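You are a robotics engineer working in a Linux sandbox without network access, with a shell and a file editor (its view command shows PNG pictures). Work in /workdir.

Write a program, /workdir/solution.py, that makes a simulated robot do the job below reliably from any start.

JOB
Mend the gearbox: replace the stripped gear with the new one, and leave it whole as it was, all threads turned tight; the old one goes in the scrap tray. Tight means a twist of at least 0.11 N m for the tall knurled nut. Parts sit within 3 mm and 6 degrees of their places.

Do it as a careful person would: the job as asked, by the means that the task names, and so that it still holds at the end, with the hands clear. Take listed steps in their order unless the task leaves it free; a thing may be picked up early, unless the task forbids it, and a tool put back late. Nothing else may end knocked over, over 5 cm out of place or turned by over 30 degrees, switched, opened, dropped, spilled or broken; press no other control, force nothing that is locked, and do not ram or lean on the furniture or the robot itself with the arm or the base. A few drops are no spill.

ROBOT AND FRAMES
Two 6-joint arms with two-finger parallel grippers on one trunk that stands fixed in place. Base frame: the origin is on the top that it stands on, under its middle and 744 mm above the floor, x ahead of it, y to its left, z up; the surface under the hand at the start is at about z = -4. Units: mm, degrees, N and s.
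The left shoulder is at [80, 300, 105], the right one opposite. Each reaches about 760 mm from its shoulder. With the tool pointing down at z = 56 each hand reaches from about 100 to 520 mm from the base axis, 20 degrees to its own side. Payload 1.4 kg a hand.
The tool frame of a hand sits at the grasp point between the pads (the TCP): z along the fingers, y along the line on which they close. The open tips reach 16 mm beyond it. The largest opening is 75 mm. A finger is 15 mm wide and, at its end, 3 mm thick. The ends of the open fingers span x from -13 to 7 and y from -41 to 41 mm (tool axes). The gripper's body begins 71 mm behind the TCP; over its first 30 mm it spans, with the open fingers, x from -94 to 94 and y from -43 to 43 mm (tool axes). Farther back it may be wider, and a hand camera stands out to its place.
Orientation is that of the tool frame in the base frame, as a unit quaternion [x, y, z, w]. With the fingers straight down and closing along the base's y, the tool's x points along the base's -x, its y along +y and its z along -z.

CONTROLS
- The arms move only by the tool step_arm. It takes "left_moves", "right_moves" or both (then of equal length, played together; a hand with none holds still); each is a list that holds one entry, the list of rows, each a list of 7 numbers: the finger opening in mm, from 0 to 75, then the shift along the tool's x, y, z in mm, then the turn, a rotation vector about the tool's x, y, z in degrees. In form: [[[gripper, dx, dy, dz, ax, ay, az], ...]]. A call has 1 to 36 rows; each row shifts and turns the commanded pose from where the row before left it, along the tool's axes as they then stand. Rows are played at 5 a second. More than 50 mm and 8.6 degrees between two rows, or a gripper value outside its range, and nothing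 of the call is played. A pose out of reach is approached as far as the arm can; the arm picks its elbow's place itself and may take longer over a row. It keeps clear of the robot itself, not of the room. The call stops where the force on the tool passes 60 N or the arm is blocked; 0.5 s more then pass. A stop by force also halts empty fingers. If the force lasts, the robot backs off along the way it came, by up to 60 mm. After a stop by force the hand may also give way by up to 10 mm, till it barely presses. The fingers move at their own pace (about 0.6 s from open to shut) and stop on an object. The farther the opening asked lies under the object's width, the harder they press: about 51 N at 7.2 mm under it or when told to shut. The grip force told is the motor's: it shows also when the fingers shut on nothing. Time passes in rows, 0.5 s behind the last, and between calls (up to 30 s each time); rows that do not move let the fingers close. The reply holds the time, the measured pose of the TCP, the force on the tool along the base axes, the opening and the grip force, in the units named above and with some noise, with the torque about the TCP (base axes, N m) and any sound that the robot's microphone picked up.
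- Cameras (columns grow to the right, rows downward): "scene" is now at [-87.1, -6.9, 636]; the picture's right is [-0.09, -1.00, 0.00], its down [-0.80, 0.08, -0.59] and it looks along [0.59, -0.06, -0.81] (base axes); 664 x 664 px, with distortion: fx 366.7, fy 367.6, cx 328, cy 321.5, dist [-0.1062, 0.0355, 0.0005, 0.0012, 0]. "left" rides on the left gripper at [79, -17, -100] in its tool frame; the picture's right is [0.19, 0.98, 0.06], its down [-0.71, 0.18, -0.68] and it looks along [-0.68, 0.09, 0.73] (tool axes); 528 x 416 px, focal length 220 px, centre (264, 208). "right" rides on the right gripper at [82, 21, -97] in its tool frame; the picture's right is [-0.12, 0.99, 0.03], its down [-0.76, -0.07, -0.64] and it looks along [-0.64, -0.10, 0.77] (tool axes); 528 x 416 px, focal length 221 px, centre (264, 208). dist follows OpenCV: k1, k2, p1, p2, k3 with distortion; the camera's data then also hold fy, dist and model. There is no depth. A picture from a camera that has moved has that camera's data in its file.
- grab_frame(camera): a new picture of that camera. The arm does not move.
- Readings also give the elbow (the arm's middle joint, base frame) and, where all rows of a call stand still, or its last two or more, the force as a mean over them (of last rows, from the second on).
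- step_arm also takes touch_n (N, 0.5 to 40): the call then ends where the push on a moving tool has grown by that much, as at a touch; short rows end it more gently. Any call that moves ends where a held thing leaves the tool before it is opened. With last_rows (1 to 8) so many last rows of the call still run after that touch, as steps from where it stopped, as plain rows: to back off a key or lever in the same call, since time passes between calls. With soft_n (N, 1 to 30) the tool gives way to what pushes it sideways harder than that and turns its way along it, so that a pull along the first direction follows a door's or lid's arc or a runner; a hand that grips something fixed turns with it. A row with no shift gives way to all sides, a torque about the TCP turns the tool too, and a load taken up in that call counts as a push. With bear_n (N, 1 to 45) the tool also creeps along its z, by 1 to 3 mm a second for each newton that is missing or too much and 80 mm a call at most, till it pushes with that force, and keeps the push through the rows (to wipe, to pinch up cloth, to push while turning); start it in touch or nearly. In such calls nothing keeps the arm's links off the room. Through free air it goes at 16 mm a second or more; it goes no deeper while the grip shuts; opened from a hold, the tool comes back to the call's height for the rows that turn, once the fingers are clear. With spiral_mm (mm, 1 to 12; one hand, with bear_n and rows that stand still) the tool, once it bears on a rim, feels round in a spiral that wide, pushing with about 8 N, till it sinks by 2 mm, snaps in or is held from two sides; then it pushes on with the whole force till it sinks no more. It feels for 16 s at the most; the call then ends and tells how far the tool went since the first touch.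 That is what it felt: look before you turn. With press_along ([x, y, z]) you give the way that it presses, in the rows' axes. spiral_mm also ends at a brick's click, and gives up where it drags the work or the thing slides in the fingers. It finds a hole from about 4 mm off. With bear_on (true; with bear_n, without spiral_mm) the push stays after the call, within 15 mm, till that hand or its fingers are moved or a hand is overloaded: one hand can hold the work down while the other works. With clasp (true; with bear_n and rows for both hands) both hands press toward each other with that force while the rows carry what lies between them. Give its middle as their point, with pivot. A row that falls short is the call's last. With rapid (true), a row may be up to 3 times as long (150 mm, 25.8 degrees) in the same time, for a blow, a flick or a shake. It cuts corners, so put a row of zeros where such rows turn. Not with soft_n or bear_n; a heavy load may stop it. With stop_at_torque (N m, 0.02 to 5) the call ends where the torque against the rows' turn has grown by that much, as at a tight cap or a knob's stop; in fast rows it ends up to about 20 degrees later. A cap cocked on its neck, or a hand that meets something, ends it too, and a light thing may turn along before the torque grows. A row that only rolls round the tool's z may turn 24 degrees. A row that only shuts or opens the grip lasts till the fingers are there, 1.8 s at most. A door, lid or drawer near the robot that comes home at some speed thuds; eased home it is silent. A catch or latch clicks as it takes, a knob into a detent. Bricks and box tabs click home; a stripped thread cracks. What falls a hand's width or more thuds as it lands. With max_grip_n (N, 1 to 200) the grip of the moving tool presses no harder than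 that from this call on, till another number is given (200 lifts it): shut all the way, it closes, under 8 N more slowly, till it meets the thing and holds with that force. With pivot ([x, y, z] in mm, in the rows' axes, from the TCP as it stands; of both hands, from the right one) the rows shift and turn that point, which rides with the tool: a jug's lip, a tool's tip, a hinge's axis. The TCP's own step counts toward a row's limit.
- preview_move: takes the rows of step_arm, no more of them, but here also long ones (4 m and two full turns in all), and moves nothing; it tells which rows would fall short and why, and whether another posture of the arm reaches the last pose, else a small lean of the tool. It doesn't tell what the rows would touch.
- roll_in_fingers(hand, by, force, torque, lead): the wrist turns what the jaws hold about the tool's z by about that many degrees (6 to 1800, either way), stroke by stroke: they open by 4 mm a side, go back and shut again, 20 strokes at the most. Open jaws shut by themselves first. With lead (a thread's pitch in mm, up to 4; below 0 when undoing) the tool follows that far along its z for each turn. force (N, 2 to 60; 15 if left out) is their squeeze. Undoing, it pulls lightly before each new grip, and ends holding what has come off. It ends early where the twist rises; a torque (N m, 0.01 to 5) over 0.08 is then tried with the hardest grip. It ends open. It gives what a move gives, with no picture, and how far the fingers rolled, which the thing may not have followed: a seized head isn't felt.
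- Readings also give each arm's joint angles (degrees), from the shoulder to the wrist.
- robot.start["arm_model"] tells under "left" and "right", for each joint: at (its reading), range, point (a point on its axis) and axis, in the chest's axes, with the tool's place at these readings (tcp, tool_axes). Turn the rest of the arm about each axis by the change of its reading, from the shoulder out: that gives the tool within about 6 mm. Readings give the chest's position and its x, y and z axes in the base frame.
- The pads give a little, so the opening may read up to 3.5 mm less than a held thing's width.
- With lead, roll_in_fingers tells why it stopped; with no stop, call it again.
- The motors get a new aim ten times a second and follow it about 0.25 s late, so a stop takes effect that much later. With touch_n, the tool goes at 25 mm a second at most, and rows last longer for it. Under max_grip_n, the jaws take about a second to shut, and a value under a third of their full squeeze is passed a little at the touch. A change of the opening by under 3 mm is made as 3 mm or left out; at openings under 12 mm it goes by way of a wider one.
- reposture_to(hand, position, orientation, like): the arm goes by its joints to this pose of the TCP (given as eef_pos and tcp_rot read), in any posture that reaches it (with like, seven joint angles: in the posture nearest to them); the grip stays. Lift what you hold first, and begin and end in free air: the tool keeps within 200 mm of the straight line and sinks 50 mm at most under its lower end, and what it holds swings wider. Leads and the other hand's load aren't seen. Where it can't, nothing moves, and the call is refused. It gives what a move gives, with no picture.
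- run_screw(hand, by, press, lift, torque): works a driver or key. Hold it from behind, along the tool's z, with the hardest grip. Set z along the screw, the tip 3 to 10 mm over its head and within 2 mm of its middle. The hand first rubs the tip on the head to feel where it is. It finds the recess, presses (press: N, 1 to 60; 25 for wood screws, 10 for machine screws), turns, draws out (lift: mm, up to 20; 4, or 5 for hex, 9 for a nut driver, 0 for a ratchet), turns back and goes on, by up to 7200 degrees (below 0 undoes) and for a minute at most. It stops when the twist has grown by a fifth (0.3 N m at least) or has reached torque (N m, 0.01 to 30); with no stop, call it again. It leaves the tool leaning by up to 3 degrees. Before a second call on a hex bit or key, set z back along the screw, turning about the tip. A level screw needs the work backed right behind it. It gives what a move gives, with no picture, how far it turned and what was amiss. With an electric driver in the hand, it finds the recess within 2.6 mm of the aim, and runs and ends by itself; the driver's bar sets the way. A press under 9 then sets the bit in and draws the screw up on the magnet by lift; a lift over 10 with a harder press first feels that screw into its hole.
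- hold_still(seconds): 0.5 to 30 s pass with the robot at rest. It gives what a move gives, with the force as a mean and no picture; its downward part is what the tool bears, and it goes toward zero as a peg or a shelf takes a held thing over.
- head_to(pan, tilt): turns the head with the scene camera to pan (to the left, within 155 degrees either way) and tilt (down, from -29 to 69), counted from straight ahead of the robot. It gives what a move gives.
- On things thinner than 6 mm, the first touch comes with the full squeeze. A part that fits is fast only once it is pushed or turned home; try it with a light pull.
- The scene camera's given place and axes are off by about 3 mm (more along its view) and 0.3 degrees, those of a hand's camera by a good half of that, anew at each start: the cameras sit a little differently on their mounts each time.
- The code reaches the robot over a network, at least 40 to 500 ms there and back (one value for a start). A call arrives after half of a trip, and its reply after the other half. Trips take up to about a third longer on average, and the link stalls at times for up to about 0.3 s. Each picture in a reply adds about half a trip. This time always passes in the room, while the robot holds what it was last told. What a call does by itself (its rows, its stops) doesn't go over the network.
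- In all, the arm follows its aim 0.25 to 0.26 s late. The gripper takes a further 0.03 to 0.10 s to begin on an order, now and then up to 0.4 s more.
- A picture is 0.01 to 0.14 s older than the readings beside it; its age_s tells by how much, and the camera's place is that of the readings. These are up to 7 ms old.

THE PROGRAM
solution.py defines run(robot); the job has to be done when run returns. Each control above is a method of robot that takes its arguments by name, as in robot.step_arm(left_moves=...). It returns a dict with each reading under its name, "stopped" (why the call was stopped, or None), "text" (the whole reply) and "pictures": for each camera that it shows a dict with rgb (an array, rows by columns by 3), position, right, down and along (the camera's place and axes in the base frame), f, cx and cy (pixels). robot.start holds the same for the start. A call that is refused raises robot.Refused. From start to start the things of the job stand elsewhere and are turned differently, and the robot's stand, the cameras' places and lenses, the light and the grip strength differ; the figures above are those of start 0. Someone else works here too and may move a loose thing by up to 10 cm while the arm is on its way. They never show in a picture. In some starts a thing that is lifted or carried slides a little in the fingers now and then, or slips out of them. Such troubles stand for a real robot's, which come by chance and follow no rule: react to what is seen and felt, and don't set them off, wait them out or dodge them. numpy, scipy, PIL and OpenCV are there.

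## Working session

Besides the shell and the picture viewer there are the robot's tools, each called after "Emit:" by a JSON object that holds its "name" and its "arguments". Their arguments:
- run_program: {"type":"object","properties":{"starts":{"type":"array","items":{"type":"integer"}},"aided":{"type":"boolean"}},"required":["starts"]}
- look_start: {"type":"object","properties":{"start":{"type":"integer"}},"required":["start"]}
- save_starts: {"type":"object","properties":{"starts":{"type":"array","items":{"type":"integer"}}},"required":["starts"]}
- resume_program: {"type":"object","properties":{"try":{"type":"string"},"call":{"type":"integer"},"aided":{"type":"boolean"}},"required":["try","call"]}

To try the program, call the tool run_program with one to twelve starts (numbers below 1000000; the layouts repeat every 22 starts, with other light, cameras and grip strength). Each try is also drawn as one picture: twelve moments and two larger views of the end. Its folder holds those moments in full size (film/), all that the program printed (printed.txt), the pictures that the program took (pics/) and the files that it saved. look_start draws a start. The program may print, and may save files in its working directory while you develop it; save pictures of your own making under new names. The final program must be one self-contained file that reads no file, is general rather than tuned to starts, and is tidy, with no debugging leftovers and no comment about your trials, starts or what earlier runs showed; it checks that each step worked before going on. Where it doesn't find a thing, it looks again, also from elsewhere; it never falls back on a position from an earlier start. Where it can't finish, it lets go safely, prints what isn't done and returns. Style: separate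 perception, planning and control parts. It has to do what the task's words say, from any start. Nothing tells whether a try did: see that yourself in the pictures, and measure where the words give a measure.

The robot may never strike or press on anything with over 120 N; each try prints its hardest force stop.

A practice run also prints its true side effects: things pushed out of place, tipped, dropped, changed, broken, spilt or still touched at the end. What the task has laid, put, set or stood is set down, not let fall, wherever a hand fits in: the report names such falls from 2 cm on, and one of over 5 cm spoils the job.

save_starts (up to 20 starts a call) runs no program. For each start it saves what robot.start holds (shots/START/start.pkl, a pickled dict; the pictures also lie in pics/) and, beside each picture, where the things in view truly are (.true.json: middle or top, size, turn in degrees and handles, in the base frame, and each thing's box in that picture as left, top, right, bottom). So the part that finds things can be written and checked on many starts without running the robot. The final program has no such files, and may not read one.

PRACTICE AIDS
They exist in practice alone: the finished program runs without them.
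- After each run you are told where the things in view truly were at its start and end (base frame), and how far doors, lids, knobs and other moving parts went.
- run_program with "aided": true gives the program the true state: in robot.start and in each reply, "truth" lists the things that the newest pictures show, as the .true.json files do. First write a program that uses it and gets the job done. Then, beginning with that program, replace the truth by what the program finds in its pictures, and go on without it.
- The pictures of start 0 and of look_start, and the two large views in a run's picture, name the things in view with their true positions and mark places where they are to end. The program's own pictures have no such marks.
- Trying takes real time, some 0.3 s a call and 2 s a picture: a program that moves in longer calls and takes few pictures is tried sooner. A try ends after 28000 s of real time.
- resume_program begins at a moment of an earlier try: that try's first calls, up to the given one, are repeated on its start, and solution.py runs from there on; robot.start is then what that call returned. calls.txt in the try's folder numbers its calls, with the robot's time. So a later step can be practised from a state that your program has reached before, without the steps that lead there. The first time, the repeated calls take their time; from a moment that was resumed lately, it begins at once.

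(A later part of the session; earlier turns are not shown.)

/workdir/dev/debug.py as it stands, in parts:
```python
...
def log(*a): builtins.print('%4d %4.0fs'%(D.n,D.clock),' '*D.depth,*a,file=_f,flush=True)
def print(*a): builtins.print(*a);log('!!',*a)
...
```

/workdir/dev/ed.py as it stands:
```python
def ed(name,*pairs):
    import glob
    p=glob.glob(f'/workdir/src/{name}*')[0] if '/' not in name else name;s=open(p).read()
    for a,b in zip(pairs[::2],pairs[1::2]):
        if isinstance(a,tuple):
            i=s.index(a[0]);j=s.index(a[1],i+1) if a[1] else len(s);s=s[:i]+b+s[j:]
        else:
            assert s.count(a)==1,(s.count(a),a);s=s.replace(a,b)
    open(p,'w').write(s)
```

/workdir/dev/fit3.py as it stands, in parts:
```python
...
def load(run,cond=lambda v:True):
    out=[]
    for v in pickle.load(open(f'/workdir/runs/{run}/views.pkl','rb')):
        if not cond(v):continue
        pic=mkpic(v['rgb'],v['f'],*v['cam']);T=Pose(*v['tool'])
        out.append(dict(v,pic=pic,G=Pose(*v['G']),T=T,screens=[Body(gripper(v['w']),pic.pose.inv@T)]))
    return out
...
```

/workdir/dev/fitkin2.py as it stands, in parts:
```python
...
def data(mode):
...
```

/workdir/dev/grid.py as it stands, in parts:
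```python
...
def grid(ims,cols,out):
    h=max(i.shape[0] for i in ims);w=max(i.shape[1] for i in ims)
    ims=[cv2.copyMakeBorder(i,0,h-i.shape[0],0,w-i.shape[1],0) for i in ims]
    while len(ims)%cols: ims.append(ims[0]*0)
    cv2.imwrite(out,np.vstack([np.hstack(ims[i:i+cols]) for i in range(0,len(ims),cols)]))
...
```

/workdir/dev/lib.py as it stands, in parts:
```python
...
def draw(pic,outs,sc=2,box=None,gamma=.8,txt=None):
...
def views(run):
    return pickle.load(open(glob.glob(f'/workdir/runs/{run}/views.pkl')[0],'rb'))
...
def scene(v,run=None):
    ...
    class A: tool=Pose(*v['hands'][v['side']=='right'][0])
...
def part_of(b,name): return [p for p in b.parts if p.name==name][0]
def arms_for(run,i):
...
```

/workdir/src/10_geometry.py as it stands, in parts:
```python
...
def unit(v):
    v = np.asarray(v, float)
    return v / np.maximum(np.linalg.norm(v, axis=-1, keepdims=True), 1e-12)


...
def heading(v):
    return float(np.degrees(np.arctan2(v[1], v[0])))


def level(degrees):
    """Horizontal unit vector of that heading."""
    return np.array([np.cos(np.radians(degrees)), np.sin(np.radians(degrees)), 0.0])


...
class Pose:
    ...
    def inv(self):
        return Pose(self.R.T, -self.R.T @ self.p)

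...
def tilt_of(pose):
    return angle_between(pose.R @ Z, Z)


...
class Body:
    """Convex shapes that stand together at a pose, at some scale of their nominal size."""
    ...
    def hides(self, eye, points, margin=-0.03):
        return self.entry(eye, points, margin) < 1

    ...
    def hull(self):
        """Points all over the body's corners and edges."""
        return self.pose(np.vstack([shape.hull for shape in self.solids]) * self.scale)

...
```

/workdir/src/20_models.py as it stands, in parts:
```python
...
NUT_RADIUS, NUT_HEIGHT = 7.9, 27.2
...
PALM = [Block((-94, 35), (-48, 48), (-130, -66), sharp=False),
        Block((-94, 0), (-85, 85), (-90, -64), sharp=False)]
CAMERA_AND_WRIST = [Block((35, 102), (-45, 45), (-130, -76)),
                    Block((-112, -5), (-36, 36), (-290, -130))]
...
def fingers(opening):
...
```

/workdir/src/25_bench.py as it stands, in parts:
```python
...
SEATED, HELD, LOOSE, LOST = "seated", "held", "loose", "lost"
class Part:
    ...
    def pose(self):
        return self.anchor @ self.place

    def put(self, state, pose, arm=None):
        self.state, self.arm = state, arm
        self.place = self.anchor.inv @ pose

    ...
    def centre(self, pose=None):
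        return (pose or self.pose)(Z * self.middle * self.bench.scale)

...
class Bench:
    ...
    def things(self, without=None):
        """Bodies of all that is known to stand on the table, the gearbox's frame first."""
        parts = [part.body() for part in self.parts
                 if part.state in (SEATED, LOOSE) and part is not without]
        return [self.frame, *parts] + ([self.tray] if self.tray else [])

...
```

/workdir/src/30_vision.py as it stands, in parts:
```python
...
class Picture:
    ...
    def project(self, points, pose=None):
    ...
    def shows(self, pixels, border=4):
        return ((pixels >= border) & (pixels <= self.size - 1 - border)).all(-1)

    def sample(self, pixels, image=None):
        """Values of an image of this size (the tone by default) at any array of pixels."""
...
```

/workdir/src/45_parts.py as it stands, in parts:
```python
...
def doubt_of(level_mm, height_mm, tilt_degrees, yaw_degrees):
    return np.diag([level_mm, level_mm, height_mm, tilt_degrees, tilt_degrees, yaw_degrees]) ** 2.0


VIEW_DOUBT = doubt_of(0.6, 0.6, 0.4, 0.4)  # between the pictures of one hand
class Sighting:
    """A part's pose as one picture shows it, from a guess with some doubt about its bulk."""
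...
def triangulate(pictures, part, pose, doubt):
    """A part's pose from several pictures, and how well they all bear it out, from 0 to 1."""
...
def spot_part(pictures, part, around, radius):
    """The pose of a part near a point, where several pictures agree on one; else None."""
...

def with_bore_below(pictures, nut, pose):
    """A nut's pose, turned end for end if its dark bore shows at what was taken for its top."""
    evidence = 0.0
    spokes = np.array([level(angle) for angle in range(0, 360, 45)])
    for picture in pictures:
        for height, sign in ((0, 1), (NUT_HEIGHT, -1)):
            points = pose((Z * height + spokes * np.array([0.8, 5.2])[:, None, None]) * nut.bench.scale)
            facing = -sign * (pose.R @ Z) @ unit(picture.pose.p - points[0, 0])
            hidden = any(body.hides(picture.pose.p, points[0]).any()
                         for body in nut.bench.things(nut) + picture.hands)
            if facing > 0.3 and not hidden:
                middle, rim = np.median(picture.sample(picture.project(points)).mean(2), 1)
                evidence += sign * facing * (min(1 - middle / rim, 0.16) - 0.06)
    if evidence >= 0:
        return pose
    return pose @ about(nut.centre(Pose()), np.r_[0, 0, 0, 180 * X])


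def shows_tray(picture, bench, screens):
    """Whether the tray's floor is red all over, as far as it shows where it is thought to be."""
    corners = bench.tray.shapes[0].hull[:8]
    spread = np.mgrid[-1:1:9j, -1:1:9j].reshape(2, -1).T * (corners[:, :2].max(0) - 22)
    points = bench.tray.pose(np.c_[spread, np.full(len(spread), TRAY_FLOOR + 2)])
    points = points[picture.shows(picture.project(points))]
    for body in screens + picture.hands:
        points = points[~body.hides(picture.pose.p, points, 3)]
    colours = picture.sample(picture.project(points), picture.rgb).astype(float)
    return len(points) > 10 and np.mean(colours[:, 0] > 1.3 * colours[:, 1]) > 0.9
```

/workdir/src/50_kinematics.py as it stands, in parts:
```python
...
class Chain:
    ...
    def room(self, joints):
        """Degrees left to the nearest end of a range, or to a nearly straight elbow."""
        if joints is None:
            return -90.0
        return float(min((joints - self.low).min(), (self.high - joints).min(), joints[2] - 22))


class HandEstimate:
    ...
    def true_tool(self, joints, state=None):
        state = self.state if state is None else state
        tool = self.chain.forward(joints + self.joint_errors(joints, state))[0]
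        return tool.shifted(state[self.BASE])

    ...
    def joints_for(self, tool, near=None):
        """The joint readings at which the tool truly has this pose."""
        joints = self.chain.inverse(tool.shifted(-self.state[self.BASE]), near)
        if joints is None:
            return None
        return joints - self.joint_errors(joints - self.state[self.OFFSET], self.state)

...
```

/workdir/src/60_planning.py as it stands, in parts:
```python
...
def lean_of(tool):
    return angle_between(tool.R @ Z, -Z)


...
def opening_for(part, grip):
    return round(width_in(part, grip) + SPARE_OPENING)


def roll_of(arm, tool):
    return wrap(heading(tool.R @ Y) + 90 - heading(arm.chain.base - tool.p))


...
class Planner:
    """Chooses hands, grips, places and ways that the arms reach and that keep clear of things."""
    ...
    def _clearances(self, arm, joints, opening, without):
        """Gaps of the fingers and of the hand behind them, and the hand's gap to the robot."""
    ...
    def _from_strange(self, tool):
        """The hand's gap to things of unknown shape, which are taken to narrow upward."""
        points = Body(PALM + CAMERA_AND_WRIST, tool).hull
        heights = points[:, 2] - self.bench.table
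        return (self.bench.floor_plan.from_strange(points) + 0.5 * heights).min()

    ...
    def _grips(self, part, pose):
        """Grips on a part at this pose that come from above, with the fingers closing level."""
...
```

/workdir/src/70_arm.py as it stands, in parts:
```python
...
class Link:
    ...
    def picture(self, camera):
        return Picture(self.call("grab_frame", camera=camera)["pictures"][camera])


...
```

```bash
cd /workdir/runs; f(){ echo "=== $1"; sed -n '/FAULT drop/,$p' 018_start$1/log.txt | grep -v " look \|sight\|look_round" | head -$2 | cut -c1-170; }; f 8 14; f 17 12; f 11 48
```

```text
=== 8
  74  124s    FAULT drop outer nut held [94.  15.3 92.1] tilt 0 | true-est [ 0.5 -0.3  1.9] tilt 0 4 15
  77  126s    FAULT now outer nut held [95.1 16.1 90.7] tilt 0 | true-est [-16.5 -17.3 -82.7] tilt 90
  77  126s  !! Trouble: the held thing left the tool.
  77  126s  recover
  80  130s  take_off outer nut
  99  150s    _measure outer nut lost [95.1 16.1 90.7] tilt 0 | true-est [-16.5 -17.3 -82.7] tilt 90 
 113  167s    _measure outer nut lost [95.1 16.1 90.7] tilt 0 | true-est [-16.5 -17.3 -82.7] tilt 90 
 135  198s    _measure outer nut lost [95.1 16.1 90.7] tilt 0 | true-est [-16.5 -17.3 -82.7] tilt 90 cpu 1.6
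 155  220s    _measure outer nut lost [95.1 16.1 90.7] tilt 0 | true-est [-16.5 -17.3 -82.7] tilt 90 cpu 1.2
 171  241s    _measure outer nut lost [95.1 16.1 90.7] tilt 0 | true-est [-16.5 -17.3 -82.7] tilt 90 cpu 1.4
 211  291s    _measure outer nut loose [138.7 -72.3  11.9] tilt 171 | true-est [-60.1  71.1  -3.9] tilt 90 
 211  291s   find outer nut loose [138.7 -72.3  11.9] tilt 171 | true-est [-60.1  71.1  -3.9] tilt 90 cpu 39.8
 211  291s   park outer nut
 218  291s     grasp right lean 145 world 31 roll 53 at [ 169.8 -117.2   19.9] 
=== 17
  77  140s    FAULT drop outer nut held [113.4 -39.6  55.1] tilt 0 | true-est [-0.6  0.6  1.9] tilt 1 8 11
  80  142s    FAULT now outer nut held [114.3 -39.   55.4] tilt 0 | true-est [ -2.9  24.3 -47.4] tilt 90
  80  142s  !! Trouble: the held thing left the tool.
  80  142s  recover
  83  147s  take_off outer nut
 102  178s    _measure outer nut loose [111.  -15.1   7.9] tilt 91 | true-est [0.5 0.3 0.1] tilt 90 cpu 1.5
 102  178s   find outer nut loose [111.  -15.1   7.9] tilt 91 | true-est [0.5 0.3 0.1] tilt 90 cpu 6.2
 102  178s   park outer nut
 102  178s     grasp left lean 52 world 39 roll 62 at [307.   16.9   3. ] 
 104  183s     confirm outer nut moved [ 0.2 -0.6  0.  -0.   0.   0.4] 
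 112  195s    take outer nut held [109.7 -14.9  20.6] tilt 91 | true-est [-0.4 -0.6 -0.6] tilt 90 w 13.9 
 112  195s    parking [269.1   9.3  -4.3] tilt 5 roll -84 
=== 11
  73  116s    FAULT drop outer nut held [ 70.7 -38.4  89.8] tilt 0 | true-est [0.4 1.3 4.2] tilt 1 4 13
  74  118s      > heard: thud
  76  119s    FAULT now outer nut held [ 71.6 -37.7  90.6] tilt 0 | true-est [ 60.5   2.8 -82.6] tilt 90
  76  119s  !! Trouble: the held thing left the tool.
  76  119s  recover
  79  122s  take_off outer nut
  98  150s    _measure outer nut loose [130.4 -35.    7.6] tilt 91 | true-est [1.7 0.1 0.4] tilt 90 cpu 1.4
  98  150s   find outer nut loose [130.4 -35.    7.6] tilt 91 | true-est [1.7 0.1 0.4] tilt 90 cpu 5.2
  98  150s   park outer nut
  98  150s     grasp left lean 91 world 0 roll -37 at [283.  -51.4   2.7] 
 100  152s     confirm outer nut moved [-0.2 -0.  -0.   0.  -0.   0.6] 
 109  163s    take outer nut held [129.  -36.3  19.8] tilt 90 | true-est [2.1 0.3 0.2] tilt 90 w 14.6 
 109  163s    parking [156.1  73.4   2.6] tilt 90 roll 5 cpu 1.3
 111  168s    check_hold outer nut held [  15.3 -177.1   24.4] tilt 90 | true-est [ 1.4 -0.1 -0.4] tilt 90 place [-13.7  -0.    9.6] 
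 119  176s     lower 0.1 
 122  179s     _let_go outer nut lost [  16.2 -176.3    7.9] tilt 90 | true-est [-1.9  4.9 -0.9] tilt 90 w 27.4 
 122  179s    _stand outer nut lost [  16.2 -176.3    7.9] tilt 90 | true-est [-1.9  4.9 -0.9] tilt 90 w 27.4 
 141  205s    _measure outer nut loose [  13.7 -170.3    7.6] tilt 91 | true-est [ 0.6 -1.1 -0.6] tilt 90 cpu 1.0
 141  205s   find outer nut loose [  13.7 -170.3    7.6] tilt 91 | true-est [ 0.6 -1.1 -0.6] tilt 90 cpu 4.5
 141  205s   park outer nut
 141  205s     grasp left lean 64 world 27 roll 3 at [162.4  75.3   2.9] 
 143  210s     confirm outer nut moved [-0.1  1.3  0.   0.   0.   0.6] 
 152  220s    take outer nut held [   9.7 -172.6   18.7] tilt 91 | true-est [ 2.8 -0.9  0.3] tilt 90 w 14.1 
 152  220s    parking [108.8  67.6  -2.4] tilt 20 roll 45 
 154  225s    check_hold outer nut held [  34.7 -221.1   30.7] tilt 17 | true-est [ 0.2  0.  -1.7] tilt 161 place [-12.5  -0.2  19.9] 
 159  230s     lower 2.6 
 162  234s     _let_go outer nut lost [  33.9 -220.6   17.7] tilt 20 | true-est [ 3.6  4.7 -3.7] tilt 180 w 28.1 
 162  234s    _stand outer nut lost [  33.9 -220.6   17.7] tilt 20 | true-est [ 3.6  4.7 -3.7] tilt 180 w 28.1 
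 178  260s    _measure outer nut loose [  36.2 -214.8   13.8] tilt 179 | true-est [ 1.3 -1.1  0.2] tilt 180 
 178  260s   find outer nut loose [  36.2 -214.8   13.8] tilt 179 | true-est [ 1.3 -1.1  0.2] tilt 180 cpu 4.1
 178  260s   park outer nut
 178  260s     grasp left lean 140 world 39 roll 50 at [110.4  67.6  21.9] 
 180  265s     confirm outer nut moved [-2.3  0.5  0.1  0.   0.   0. ] 
 188  275s    take outer nut held [  36.4 -216.3   26. ] tilt 179 | true-est [ 2.   1.5 -0. ] tilt 180 w 14.4 
 188  275s    parking [112.1  80.2  10.4] tilt 108 roll -48 
 190  278s    check_hold outer nut held [  32.7 -220.9   28.1] tilt 113 | true-est [ 2.2 -1.2  1.9] tilt 110 place [ 2.7 -0.1  5. ] 
 198  286s     lower -3.1 
 201  290s     _let_go outer nut lost [  36.2 -220.1    8.4] tilt 108 | true-est [ 0.9 -3.9 -0.4] tilt 90 w 28.3 
 201  290s    _stand outer nut lost [  36.2 -220.1    8.4] tilt 108 | true-est [ 0.9 -3.9 -0.4] tilt 90 w 28.3 
 221  323s    _measure outer nut loose [  35.8 -221.1    7.7] tilt 91 | true-est [ 1.3 -2.8  0.3] tilt 90 cpu 1.2
 221  323s   find outer nut loose [  35.8 -221.1    7.7] tilt 91 | true-est [ 1.3 -2.8  0.3] tilt 90 cpu 5.1
 221  323s   park outer nut
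 221  323s     grasp left lean 52 world 39 roll -48 at [96.6 57.5  3. ] 
 223  326s     confirm outer nut moved [ 0.8  3.8 -0.5  0.  -0.   0.2] 
 232  336s    take outer nut held [  29.7 -220.    21.2] tilt 91 | true-est [ 5.3 -3.1 -0.2] tilt 90 w 14.4 
 232  336s    parking [106.9  68.7  -3.7] tilt 10 roll 42 
 234  340s    check_hold outer nut held [  33.4 -221.8   27. ] tilt 1 | true-est [ 1.4  1.7 -1. ] tilt 171 place [-13.6  -0.3  26.7] 
 241  347s     lower 2.0 
```

```bash
cd /workdir/runs; f(){ echo "=== $1"; sed -n '/FAULT drop/,$p' 018_start$1/log.txt | grep -v " look \|sight\|look_round" | sed -n "$2p" | cut -c1-170; }; f 17 13,22; f 11 49,64; cat ../dev/sights.py ../dev/grid.py
```

```text
=== 17
 114  200s    check_hold outer nut held [114.1 -39.6  28.6] tilt 5 | true-est [-0.2  0.5 -0.6] tilt 175 place [-14.9   0.   22.2] 
 116  203s     lower 11.8 
 116  203s  !! Trouble: the outer nut didn't meet the ground where it should.
 116  203s  recover
 118  206s  take_off outer nut
 118  206s   park outer nut
 118  206s    parking [269.1   9.3  -4.3] tilt 5 roll -84 
 120  207s    check_hold outer nut held [110.5 -40.   31. ] tilt 5 | true-est [-0.7  0.3  0. ] tilt 176 place [-14.9   0.   22.2] 
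 125  213s     lower 11.4 
 125  213s  !! Trouble: the outer nut didn't meet the ground where it should.
=== 11
 244  351s     _let_go outer nut lost [  32.8 -222.2   16.6] tilt 9 | true-est [ 4.7  5.2 -2.6] tilt 180 w 28.3 
 244  351s    _stand outer nut lost [  32.8 -222.2   16.6] tilt 9 | true-est [ 4.7  5.2 -2.6] tilt 180 w 28.3 
 264  383s    _measure outer nut loose [  35.9 -215.4   13.4] tilt 179 | true-est [ 1.7 -1.5  0.6] tilt 180 cpu 1.3
 264  383s   find outer nut loose [  35.9 -215.4   13.4] tilt 179 | true-est [ 1.7 -1.5  0.6] tilt 180 cpu 4.7
 264  383s   park outer nut
 264  383s     grasp left lean 141 world 39 roll -46 at [109.9  67.9  21.5] 
 266  386s     confirm outer nut moved [ 0.5  3.6 -0.5 -0.   0.  -0.1] 
 271  393s    take outer nut held [  30.8 -216.4   27.3] tilt 180 | true-est [ 4.9 -2.7  0.7] tilt 179 w 14.1 
 271  393s    parking [116.1  64.5  10.8] tilt 109 roll 51 
 273  396s    check_hold outer nut held [  34.9 -220.1   22.9] tilt 110 | true-est [ 2.  -0.9  1.1] tilt 110 place [-5.8 -0.2  8.3] 
 280  403s     lower -1.1 
 283  407s     _let_go outer nut lost [  32.3 -224.    11. ] tilt 109 | true-est [ 1.7 -0.1 -3. ] tilt 90 w 28.1 
 283  407s    _stand outer nut lost [  32.3 -224.    11. ] tilt 109 | true-est [ 1.7 -0.1 -3. ] tilt 90 w 28.1 
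 302  436s    _measure outer nut lost [  32.3 -224.    11. ] tilt 109 | true-est [ 1.7 -0.1 -3. ] tilt 90 cpu 1.2
 319  458s    _measure outer nut loose [  33.5 -222.4    7.4] tilt 92 | true-est [ 0.6 -1.8  0.6] tilt 90 cpu 1.2
 319  458s   find outer nut loose [  33.5 -222.4    7.4] tilt 92 | true-est [ 0.6 -1.8  0.6] tilt 90 cpu 10.3
from lib import *
ims=[]
for arg in sys.argv[1:]:
    run,sel=arg.split(':');V=views(run)
    for i,v in enumerate(V):
        if not v['sight'] or not(str(i) in sel.split(',') or sel in v['sight'][-1][0]):continue
        pic,b=scene(v);name,g,d,r=v['sight'][-1];p=part_of(b,name);s=Sighting(pic,p,Pose(*g),d)
        c=pic.project(p.centre(s.pose));h=100 if name=='lid' else 50
        ims.append(draw(pic,[s.outline],200//h,(c[0]-h,c[1]-h,c[0]+h,c[1]+h),txt='%s %d %.2f %s %s'%(run[4:],i,s.agreement,s.good,Pose(*g).change_to(s.pose)[:3].round(1))))
grid(ims[:20],5,'a.png')
import sys,cv2,numpy as np
def grid(ims,cols,out):
    h=max(i.shape[0] for i in ims);w=max(i.shape[1] for i in ims)
    ims=[cv2.copyMakeBorder(i,0,h-i.shape[0],0,w-i.shape[1],0) for i in ims]
    while len(ims)%cols: ims.append(ims[0]*0)
    cv2.imwrite(out,np.vstack([np.hstack(ims[i:i+cols]) for i in range(0,len(ims),cols)]))
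if __name__=='__main__':
    cols=int(sys.argv[1]);sc=float(sys.argv[2]);ims=[];crop=None;a=sys.argv[3:]
    if ',' in a[0]: crop=list(map(int,a[0].split(',')));a=a[1:]
    for f in a:
        im=cv2.imread(f)
        if crop: im=im[crop[1]:crop[3],crop[0]:crop[2]]
        im=cv2.resize(im,None,fx=sc,fy=sc,interpolation=cv2.INTER_CUBIC if sc>1 else cv2.INTER_AREA)
        cv2.putText(im,f.split('/')[-1][:-4],(3,14),0,.45,(0,255,255),1);ims.append(im)
    grid(ims,cols,'/workdir/dev/a.png')
```

```bash
cd /workdir/dev; cat > crops.py <<'E'
from lib import *
# crops.py run:name:first-last(call numbers) ... : crops round the true place
ims=[]
for a in sys.argv[1:]:
    run,name,r=a.split(':');lo,hi=map(int,r.split('-'));V=views(run)
    sel=[i for i,v in enumerate(V) if lo<=v['n']<=hi]
    pic,b=scene(V[min(sel[-1]+1,len(V)-1)]);P=part_of(b,name);c=P.centre()
    for i in sel:
        pic,b=scene(V[i]);p=pic.project(c)
        if not pic.shows(p): continue
        M=np.array([[2.5,0,100-2.5*p[0]],[0,2.5,90-2.5*p[1]]]);im=cv2.warpAffine(pic.rgb[...,::-1],M,(200,180),flags=cv2.INTER_CUBIC)
        cv2.putText(im,f'{run[9:]}:{i}',(2,12),0,.4,(0,255,255),1);ims.append(im)
while len(ims)%7: ims.append(ims[0]*0)
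cv2.imwrite('a.png',np.vstack([np.hstack(ims[i:i+7]) for i in range(0,len(ims),7)]))
E
python crops.py "018_start11:outer nut:88-98" "018_start11:outer nut:131-141" "018_start11:outer nut:172-178" "018_start11:outer nut:211-221" "018_start17:outer nut:96-102"
```

```text
(no output)
```

View /workdir/dev/a.png

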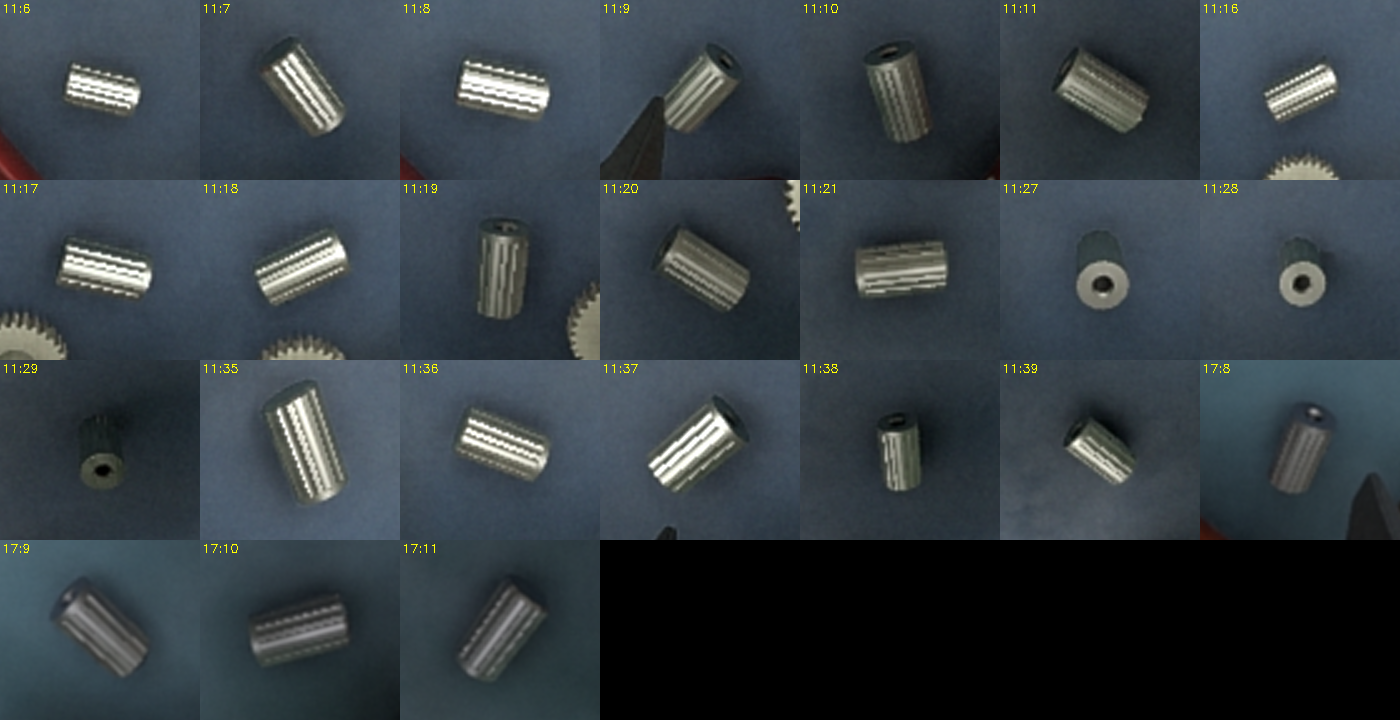

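```bash
cd /workdir/dev; cat > t4.py <<'E'
from lib import *
run=sys.argv[1];a,b=map(int,sys.argv[2:4])
H=pickle.load(open(f'/workdir/runs/{run}/hist.pkl','rb'))
V=views(run);i=max(k for k,v in enumerate(V) if v['n']<=a)
arms=arms_for(run,i);k=int(V[i]['side']=='right');A=arms[k];pic,B=scene(V[i])
np.set_printoptions(precision=1)
for h in H[a-1:b]:
    q,t,w,tq=h[2][k];T=A.estimate.true_tool(q);M=A.estimate.true_tool(t)
    print(h[0],h[1],q,t-q,'w',w,T.p,T.p-M.p,[round(Body([s],T).hull[:,2].min()-B.table) for s in PALM+CAMERA_AND_WRIST+fingers(w)[:2]])
E
python t4.py 018_start17 120 126; python - <<'E'
import cv2
im=cv2.imread('/workdir/runs/018_start17/film.png');cv2.imwrite('/workdir/dev/a.png',im[600:])
E
```

```text
120 check_hold outer nut [ 76.7  43.   85.8  75.7 128.5 -49.3] [-0.   0.5 -0.5 -0.  -0.  -0.3] w 13.9 [263.7   7.2  39.1] [-0.5  1.8  1.9] [21, 19, 121, 52, 30, 32]
121 _stand outer nut [ 76.7  43.6  85.9  75.1 128.5 -49.7] [ 0.   0.2 -0.5 -0.  -0.1 -0. ] w 13.9 [263.8   6.9  34.3] [-0.2  1.9  0.5] [16, 14, 117, 47, 25, 27]
122 _stand outer nut [ 76.8  43.7  85.9  75.  128.4 -49.8] [-0.2  0.2 -0.4  0.1  0.   0.1] w 13.9 [263.1   5.9  33.5] [-1.   0.7 -0. ] [16, 14, 116, 46, 24, 26]
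123 _stand outer nut [ 76.5  43.8  85.6  75.2 128.3 -49.7] [-0.1  0.  -0.2 -0.1  0.  -0.1] w 13.9 [264.4   6.8  33.5] [-1.   0.7 -0. ] [15, 14, 116, 46, 24, 26]
124 _stand outer nut [ 76.6  44.   85.1  75.1 128.5 -49.8] [-0.2 -0.1  0.3  0.  -0.1  0.1] w 13.9 [265.1   4.1  33.6] [-0.4 -2.   0.1] [16, 14, 116, 47, 24, 26]
125 lower  [ 76.4  44.   85.2  74.9 128.3 -49.6] [ 0.1  0.1  0.5 -0.4  0.  -0.1] w 13.9 [265.7   4.9  32.9] [ 0.6 -0.9  2.4] [15, 14, 115, 46, 24, 26]
126 recover  [ 76.4  44.   85.2  75.  128.3 -49.6] [-0.  -0.   0.  -0.1  0.  -0. ] w 13.9 [265.5   4.8  33. ] [-0.2 -0.1  0.1] [15, 14, 116, 46, 24, 26]
```

View /workdir/dev/a.png

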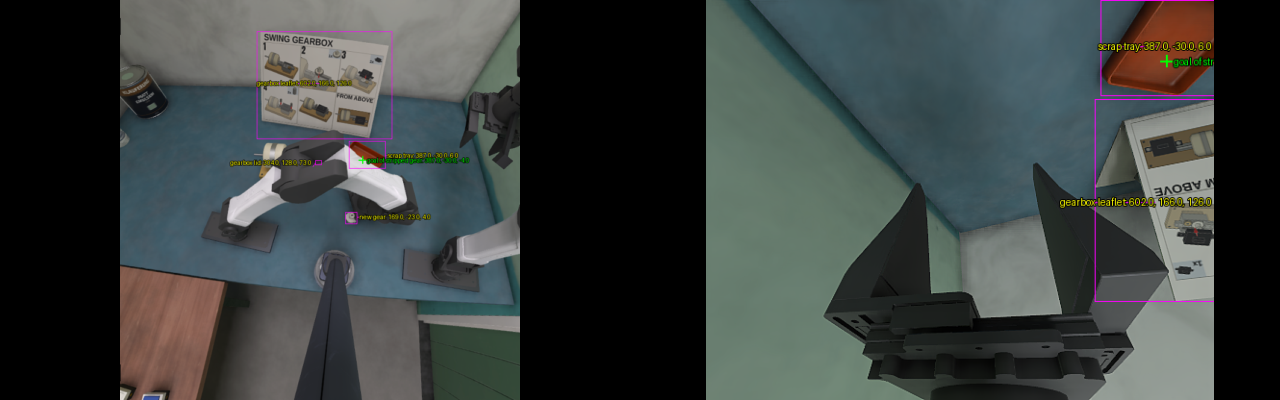

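```bash
cd /workdir/dev; for s in 9 16 18 29; do grep -B3 -m1 "no hand" ../runs/018_start$s/log.txt | grep find| cut -c1-150; done; cat > t5.py <<'E'
from lib import *
import re
ims=[]
for arg in sys.argv[1:]:
    run,name=arg.split(':')
    n=int([l for l in open(f'/workdir/runs/{run}/log.txt') if 'no hand' in l][0].split()[0])
    V=views(run);i=min(k for k,v in enumerate(V) if v['n']>n);j=max(k for k,v in enumerate(V) if v['n']<=n)
    arms=arms_for(run,j);pic,B=scene(V[i],run);P=part_of(B,name);P.put(LOOSE,P.pose);pl=Planner(B,arms)
    ims.append(scene(V[j])[0].rgb[...,::-1])
    R=[]
    for g in pl._grips(P,P.pose):
        for a in arms:
            T=P.pose@g;q=a.estimate.joints_for(T)
            if a.chain.room(q)>2.5 and abs(roll_of(a,T))<135:
                c=np.array([*pl._clearances(a,q,opening_for(P,g),P),pl._from_strange(T)])
                R.append(((c-[.5,5,8,-25]).min(),a.side,round(lean_of(g)),round(lean_of(T)),round(roll_of(a,T)),c))
    R.sort(key=lambda r:-r[0]);print(run,P.pose.p,tilt_of(P.pose),len(R))
    for r in R[:3]:print('   ',*r[1:])
grid(ims,len(ims),'a.png')
E
python t5.py "018_start9:stripped gear" "018_start16:inner nut" "018_start18:outer nut"
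```

```text
 300  485s    find stripped gear loose [ 141.4 -207.1   12.1] tilt 0 | true-est [-2.  -0.5 -0.1] tilt 0 cpu 4.1
 197  370s   find inner nut loose [-52.  108.5   8.3] tilt 88 | true-est [ 0.6  0.7 -0.3] tilt 90 cpu 4.9
 702 1072s   find outer nut loose [ 72.3 -11.3   6.9] tilt 93 | true-est [ 1.4 -0.5  0.1] tilt 90 cpu 55.0
 560  810s   find outer nut loose [81.5 15.5  8.2] tilt 90 | true-est [-0.1  0.3 -0.2] tilt 90 cpu 6.0
018_start9 [ 83.07 -48.6   -4.08] 0.02256786146907063 169
    right 24 24 -106 [ 13.68  29.5    5.78 179.47]
    left 24 24 63 [ 13.69  29.5    5.77 179.47]
    left 16 16 4 [ 14.36  40.     5.37 136.86]
018_start16 [373.83 198.36   2.91] 88.21748517505975 53
    left 100 12 70 [  7.05   4.57  40.   -25.95]
    left 97 9 70 [  7.36   2.03  40.   -20.25]
    left 103 15 70 [  6.76   7.01  40.   -28.89]
018_start18 [302.05  22.77   2.55] 93.08621903118593 67
    right 54 39 -58 [ -5.27  10.12  40.   154.43]
    right 57 36 -57 [ -5.29   8.09  40.   147.85]
    left 54 39 50 [ -5.29  10.11  40.   154.43]
```

View /workdir/dev/a.png

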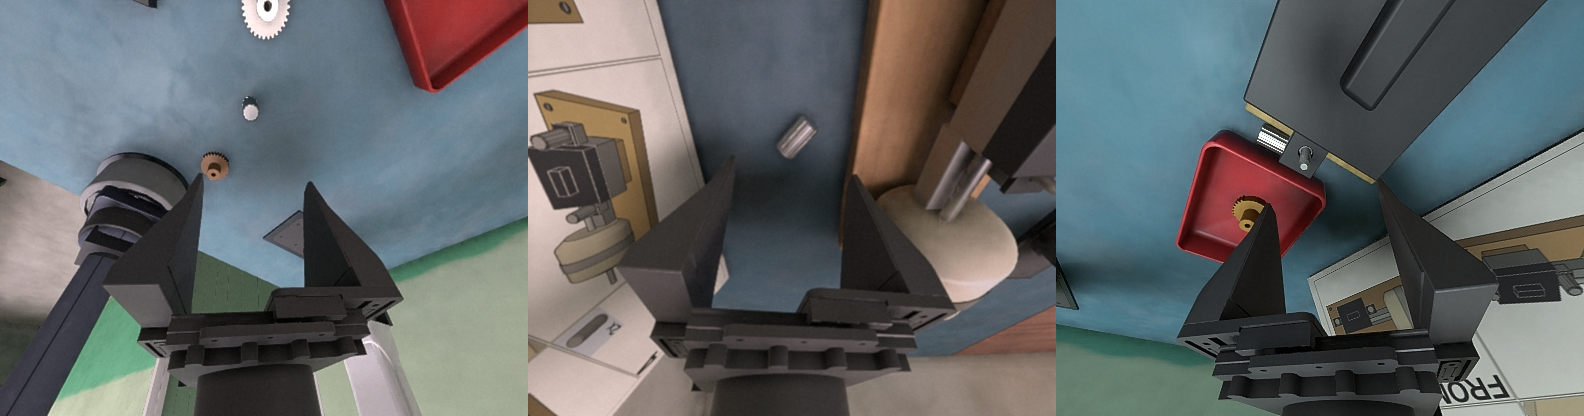

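```bash
cd /workdir/dev; cat > t6.py <<'E'
from lib import *
import re
ims=[];data=[]
for d in sorted(glob.glob('/workdir/runs/018_*')):
    run=d.split('/')[-1];V=views(run);L=open(d+'/log.txt').read().splitlines();cnt=0
    for k,l in enumerate(L):
        m=re.search(r'_measure (\w+ nut) (loose|seated).* tilt (\d+) \|',l)
        if not m or 'true-est [-60' in l: continue
        cnt+=1
        if cnt>5: break
        n=int(l.split()[0]);c=int(re.search(r'\] (\d+)',L[k-1])[1]);idx=[i for i,v in enumerate(V) if v['n']<=n][-c:]
        if idx[-1]+1>=len(V): continue
        _,B=scene(V[idx[-1]+1]);nut=part_of(B,m[1]);pose=nut.pose;data.append((run,idx,m[1]))
        for i in idx:
            pic,_=scene(V[i])
            for h,sg in((0,1),(NUT_HEIGHT,-1)):
                c0=pose(Z*h*B.scale);f=-sg*(pose.R@Z)@unit(pic.pose.p-c0)
                if f<.25 or any(b.hides(pic.pose.p,c0[None])[0] for b in B.things(nut)+pic.hands): continue
                s=Sighting(pic,nut,pose,VIEW_DOUBT,tries=0)
                g=np.mgrid[-9:9:84j,-9:9:84j].transpose(1,2,0);P=s.pose(np.dstack([g,np.full((84,84),h)])*B.scale)
                im=pic.sample(pic.project(P),pic.rgb)[...,::-1].astype(float);im=np.clip(im/np.median(im[25:60,25:60])*100,0,255).astype(np.uint8).copy()
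                cv2.putText(im,'%d%s %.2f'%(len(data)-1,'BT'[sg<0],f),(0,9),0,.35,(0,255,255),1);ims.append(im)
pickle.dump(data,open('bore.pkl','wb'));print([(i,d[0][9:]) for i,d in enumerate(data)])
grid(ims,16,'a.png')
E
python t6.py
```

```text
[(0, '11'), (1, '11'), (2, '11'), (3, '11'), (4, '11'), (5, '16'), (6, '16'), (7, '16'), (8, '16'), (9, '17'), (10, '18'), (11, '18'), (12, '18'), (13, '18'), (14, '29'), (15, '29'), (16, '29'), (17, '29'), (18, '29'), (19, '34'), (20, '34'), (21, '34'), (22, '8')]
```

View /workdir/dev/a.png

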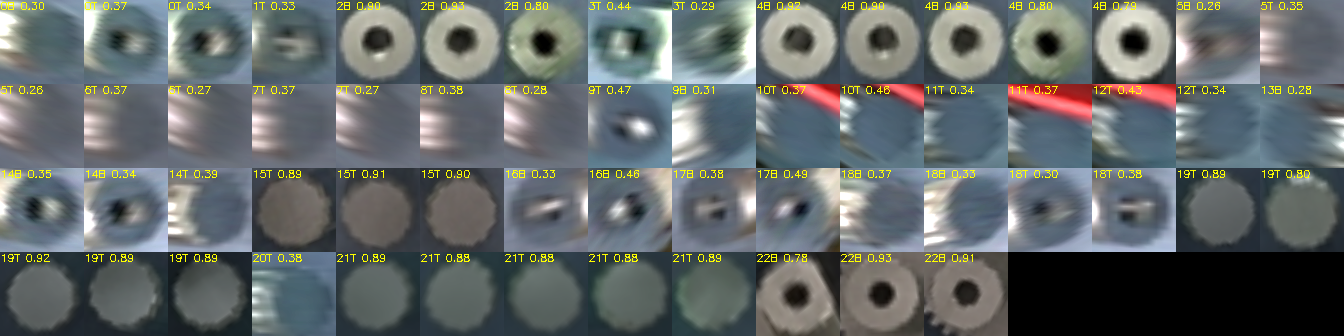

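```bash
cd /workdir/dev; python - <<'E'
from ed import ed
ed('45',('def with_bore_below','def shows_tray'),'''def signs_of_bore(picture, nut, pose):
    """Above zero if a picture speaks for a nut's bore being at its underside, else below.

    The bore shows as a spot, dark or glinting, in the middle of an end; the top is plain."""
    pose = Sighting(picture, nut, pose, VIEW_DOUBT, tries=0).pose
    eye = pose.inv(picture.pose.p) / nut.bench.scale
    end, sign = (Z * NUT_HEIGHT, -1) if eye[2] > nut.middle else (Z * 0, 1)
    near, across = level(heading(eye)), level(heading(eye) + 90)
    points = pose(nut.bench.scale * np.array(
        [[end + a * near + b * across for b in (-4.2, 0, 4.2)] for a in (-1.5, -0.5, 0.5, 1.5)]))
    facing, pixels = -sign * unit(eye - end)[2], picture.project(points)
    if facing < 0.27 or not picture.shows(pixels).all() or any(
            body.hides(picture.pose.p, points[0]).any()
            for body in nut.bench.things(nut) + picture.hands):
        return 0.0
    spot = np.abs(np.log(picture.sample(pixels).mean(2)) @ [-1, 2, -1]).max()
    return sign * facing * (min(spot, 0.3) - 0.15)


''')
E
cat > t7.py <<'E'
from lib import *
for k,(run,idx,name) in enumerate(pickle.load(open('bore.pkl','rb'))):
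    V=views(run);_,B=scene(V[idx[-1]+1]);nut=part_of(B,name)
    print(k,np.array([signs_of_bore(scene(V[i])[0],nut,nut.pose) for i in idx])*100)
E
python t7.py
```

```text
0 [-1.83  0.   -5.57 -5.2   0.  ]
1 [ 0.    0.   -4.92  0.    0.  ]
2 [13.55 13.93 12.03]
3 [ 0.    0.    0.   -6.71 -4.36]
4 [13.85 13.52 13.93 12.04 11.93]
5 [0.   0.   0.   2.94 0.  ]
6 [0.   0.   0.   2.9  2.84]
7 [0.   0.   0.   3.88 3.51]
8 [0.   0.   0.   3.46 2.49]
9 [ 0.   -6.95  0.    0.   -2.03]
10 [0.   0.   4.72 6.16 0.  ]
11 [0.   4.76 0.   0.   0.  ]
12 [0.   0.   4.7  4.03 0.  ]
13 [ 0.  -2.8  0.   0.   0. ]
14 [5.13 5.06 0.   0.   4.92]
15 [10.28  9.61 12.21]
16 [0.   0.   0.   5.03 6.92]
17 [0.   0.   0.   0.89 7.38]
18 [-4.08 -3.59  0.   -4.58  0.94]
19 [12.53 10.23 11.55  9.33  9.1 ]
20 [0.   0.   4.03 0.   0.  ]
21 [12.73 12.22 11.76 12.16  5.48]
22 [11.8  13.9  13.61]
```

```bash
cd /workdir/runs; sed -n '/FAULT drop outer/,$p' 018_start29/log.txt | grep "grasp\|parking\|check_hold\|_stand\|find\|!!\| > " | sed 's/outer nut //; s/  */ /g' | head -50 | cut -c1-130
```

```text
 536 774s > heard: thud
 538 776s !! Trouble: the held thing left the tool.
 560 810s find loose [81.5 15.5 8.2] tilt 90 | true-est [-0.1 0.3 -0.2] tilt 90 cpu 6.0
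 560 810s grasp None 
 560 810s !! Trouble: no hand gets at the outer nut.
 580 843s find loose [81.5 15.5 8.3] tilt 93 | true-est [-0.1 0.2 -0.3] tilt 90 cpu 5.9
 580 843s grasp left lean 126 world 33 roll -109 at [271.1 28. 4. ] 
 588 859s parking [231.1 -30.1 4.7] tilt 94 roll -69 
 590 863s check_hold held [134.5 -26.8 24.8] tilt 93 | true-est [-0.4 -0.5 -2.8] tilt 91 place [-6.6 -0.2 5.6] 
 599 874s _stand lost [134.5 -27. 11.8] tilt 94 | true-est [-2.3 -1.4 -3.8] tilt 90 w 29.0 
 618 904s find loose [132.6 -28.5 7.6] tilt 90 | true-est [-0.4 0.1 0.4] tilt 90 cpu 5.4
 618 904s grasp left lean 57 world 33 roll -69 at [247.6 -7.7 2.6] 
 629 921s parking [209.2 -47.8 -3.6] tilt 10 roll -4 
 631 926s check_hold held [158.4 -57.6 29.5] tilt 9 | true-est [ 0.3 -0.3 -0.5] tilt 169 place [15.6 -0.2 18.9] 
 643 940s _stand lost [169.3 -55.4 15.6] tilt 9 | true-est [-2.6 -0.3 -1.6] tilt 180 w 28.8 
 658 965s find loose [166.7 -55.1 15. ] tilt 180 | true-est [-0. -0.7 -1. ] tilt 180 cpu 4.7
 658 965s grasp left lean 141 world 39 roll 7 at [211.5 -51.4 23.5] 
 666 979s parking [198.9 -56.2 11.2] tilt 109 roll -82 
 668 984s check_hold held [165.8 -58. 26.3] tilt 109 | true-est [-2.1 0.1 -3.3] tilt 109 place [-3.4 -0.1 7.5] 
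 678 995s _stand lost [166. -54.1 15.1] tilt 109 | true-est [ 2.6 1.3 -7.1] tilt 90 w 29.0 
 697 1028s find loose [169.2 -52.8 8.1] tilt 87 | true-est [-0.6 0.1 -0.1] tilt 90 cpu 5.5
 697 1028s grasp left lean 51 world 36 roll 98 at [225.4 -47.3 2.5] 
 706 1041s parking [224. -50.6 -4.3] tilt 5 roll -85 
 708 1048s check_hold held [165.9 -40.8 30.9] tilt 5 | true-est [ 0.5 -2. -0.9] tilt 173 place [-15.3 0. 23.1] 
 710 1050s > left hand out of reach, approached as far as the arm can: row 1 (row 1: the arm would meet the robot's body; short by
 710 1050s !! Trouble: the left hand fell short of its aim.
 712 1053s parking [239. -35.6 -4.3] tilt 5 roll -88 
 714 1055s check_hold held [146.8 -27.3 23. ] tilt 5 | true-est [ 0.4 -1.8 -1. ] tilt 173 place [-15.3 0. 23.1] 
 720 1062s _stand lost [149.9 -27.6 21.9] tilt 5 | true-est [ 0.3 -2.5 -7.9] tilt 180 w 28.8 
 739 1092s find loose [150.8 -29.3 14.6] tilt 179 | true-est [-0.6 -0.8 -0.6] tilt 180 cpu 5.2
 739 1092s grasp left lean 142 world 39 roll 85 at [237.6 -36.2 23. ] 
 746 1103s parking [229.9 -42.7 11.4] tilt 110 roll -79 
 748 1108s check_hold held [149. -26.7 28.3] tilt 110 | true-est [ 0.2 -1.4 -2.3] tilt 109 place [-3.4 0. 6. ] 
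 757 1119s _stand lost [149.6 -26.7 14.2] tilt 109 | true-est [-0.4 -0.4 -6.2] tilt 90 w 29.4 
 776 1148s find loose [149.6 -27.6 7.7] tilt 88 | true-est [-0.4 0.5 0.3] tilt 90 cpu 5.4
 776 1148s grasp left lean 52 world 36 roll 101 at [250.1 -26.7 2.3] 
 785 1161s parking [238.1 -21.4 -3.6] tilt 10 roll -83 
 787 1167s check_hold held [134. -25.7 28.9] tilt 10 | true-est [ 0.1 -0.6 0.1] tilt 169 place [-15.2 -0. 22.5] 
 796 1177s _stand lost [134.6 -26.8 15.4] tilt 10 | true-est [ 0.6 -2.5 -1.4] tilt 180 w 29.4 
 815 1207s find loose [135.7 -28.3 14.8] tilt 180 | true-est [-0.5 -1. -0.8] tilt 180 cpu 6.0
 815 1207s grasp left lean 141 world 39 roll -84 at [238.9 -21.1 23.3] 
 825 1223s parking [204.8 -38.4 11.2] tilt 109 roll 1 
 827 1227s check_hold held [164. -56.9 27.2] tilt 112 | true-est [-0.3 0. 0.8] tilt 109 place [3. 0.1 4.6] 
 838 1240s _stand lost [168.8 -54.6 10.2] tilt 108 | true-est [-1.1 -1.2 -2.2] tilt 90 w 29.4 
 857 1270s find loose [168.9 -56.2 7.6] tilt 91 | true-est [-1.3 0.5 0.4] tilt 90 cpu 5.6
 857 1270s grasp left lean 52 world 39 roll 1 at [215.7 -66. 2.9] 
 867 1285s parking [222.9 -51. -3.6] tilt 10 roll -90 
 869 1290s check_hold held [162.6 -42. 28.8] tilt 10 | true-est [-0.1 -0.8 0.2] tilt 171 place [-15.5 0. 23. ] 
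 880 1303s _stand lost [164.4 -41.1 14.1] tilt 10 | true-est [ 1.1 -3.7 -0.1] tilt 180 w 29.4 
 899 1333s find loose [165.6 -44.3 14.7] tilt 179 | true-est [-0.1 -0.5 -0.7] tilt 180 cpu 4.9
```

```bash
cd /workdir/dev; sed -n '/FAULT now/,$p' ../runs/018_start8/log.txt | grep "look_round\|_measure" | head -6 | cut -c1-100; cat > t8.py <<'E'
from lib import *
run,name=sys.argv[1].split(':');a,b,c=map(int,sys.argv[2:5]);V=views(run)
I=[i for i,v in enumerate(V) if a<v['n']<=b];J=[i for i,v in enumerate(V) if b<v['n']<=c]
_,B=scene(V[I[-1]],run);P=part_of(B,name);pt=np.array(eval(sys.argv[5]))
pose=spot_part([scene(V[i])[0] for i in I],P,pt,110);print(pose and (B.gearbox.inv(P.centre(pose)),tilt_of(pose)))
pics=[scene(V[i])[0] for i in J];p2,m=triangulate(pics,P,pose,doubt_of(2,2,4,4));print(B.gearbox.inv(P.centre(p2)),m)
ims=[]
for i in I+J:
    pic=scene(V[i])[0];s=Sighting(pic,P,pose if i in I else p2,VIEW_DOUBT,tries=0);c=pic.project(P.centre(s.pose));h=100 if name=='lid' else 45
    ims.append(draw(pic,[s.outline],140//h,(c[0]-h,c[1]-h,c[0]+h,c[1]+h),txt='%d %.2f %s %d'%(i,s.agreement,s.good,len(s.outline))))
grid(ims,4,'a.png')
E
```

```text
  91  141s    look_round [ 172.5 -117.1    5. ] 3 
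  99  150s     look_round [ 170.6 -116.4   18.1] 3 
  99  150s    _measure outer nut lost [95.1 16.1 90.7] tilt 0 | true-est [-16.5 -17.3 -82.7] tilt 90
 105  157s    look_round [248.7 -63.5   5. ] 3 
 113  167s     look_round [ 170.3 -116.7   17.6] 3 
 113  167s    _measure outer nut lost [95.1 16.1 90.7] tilt 0 | true-est [-16.5 -17.3 -82.7] tilt 90
```

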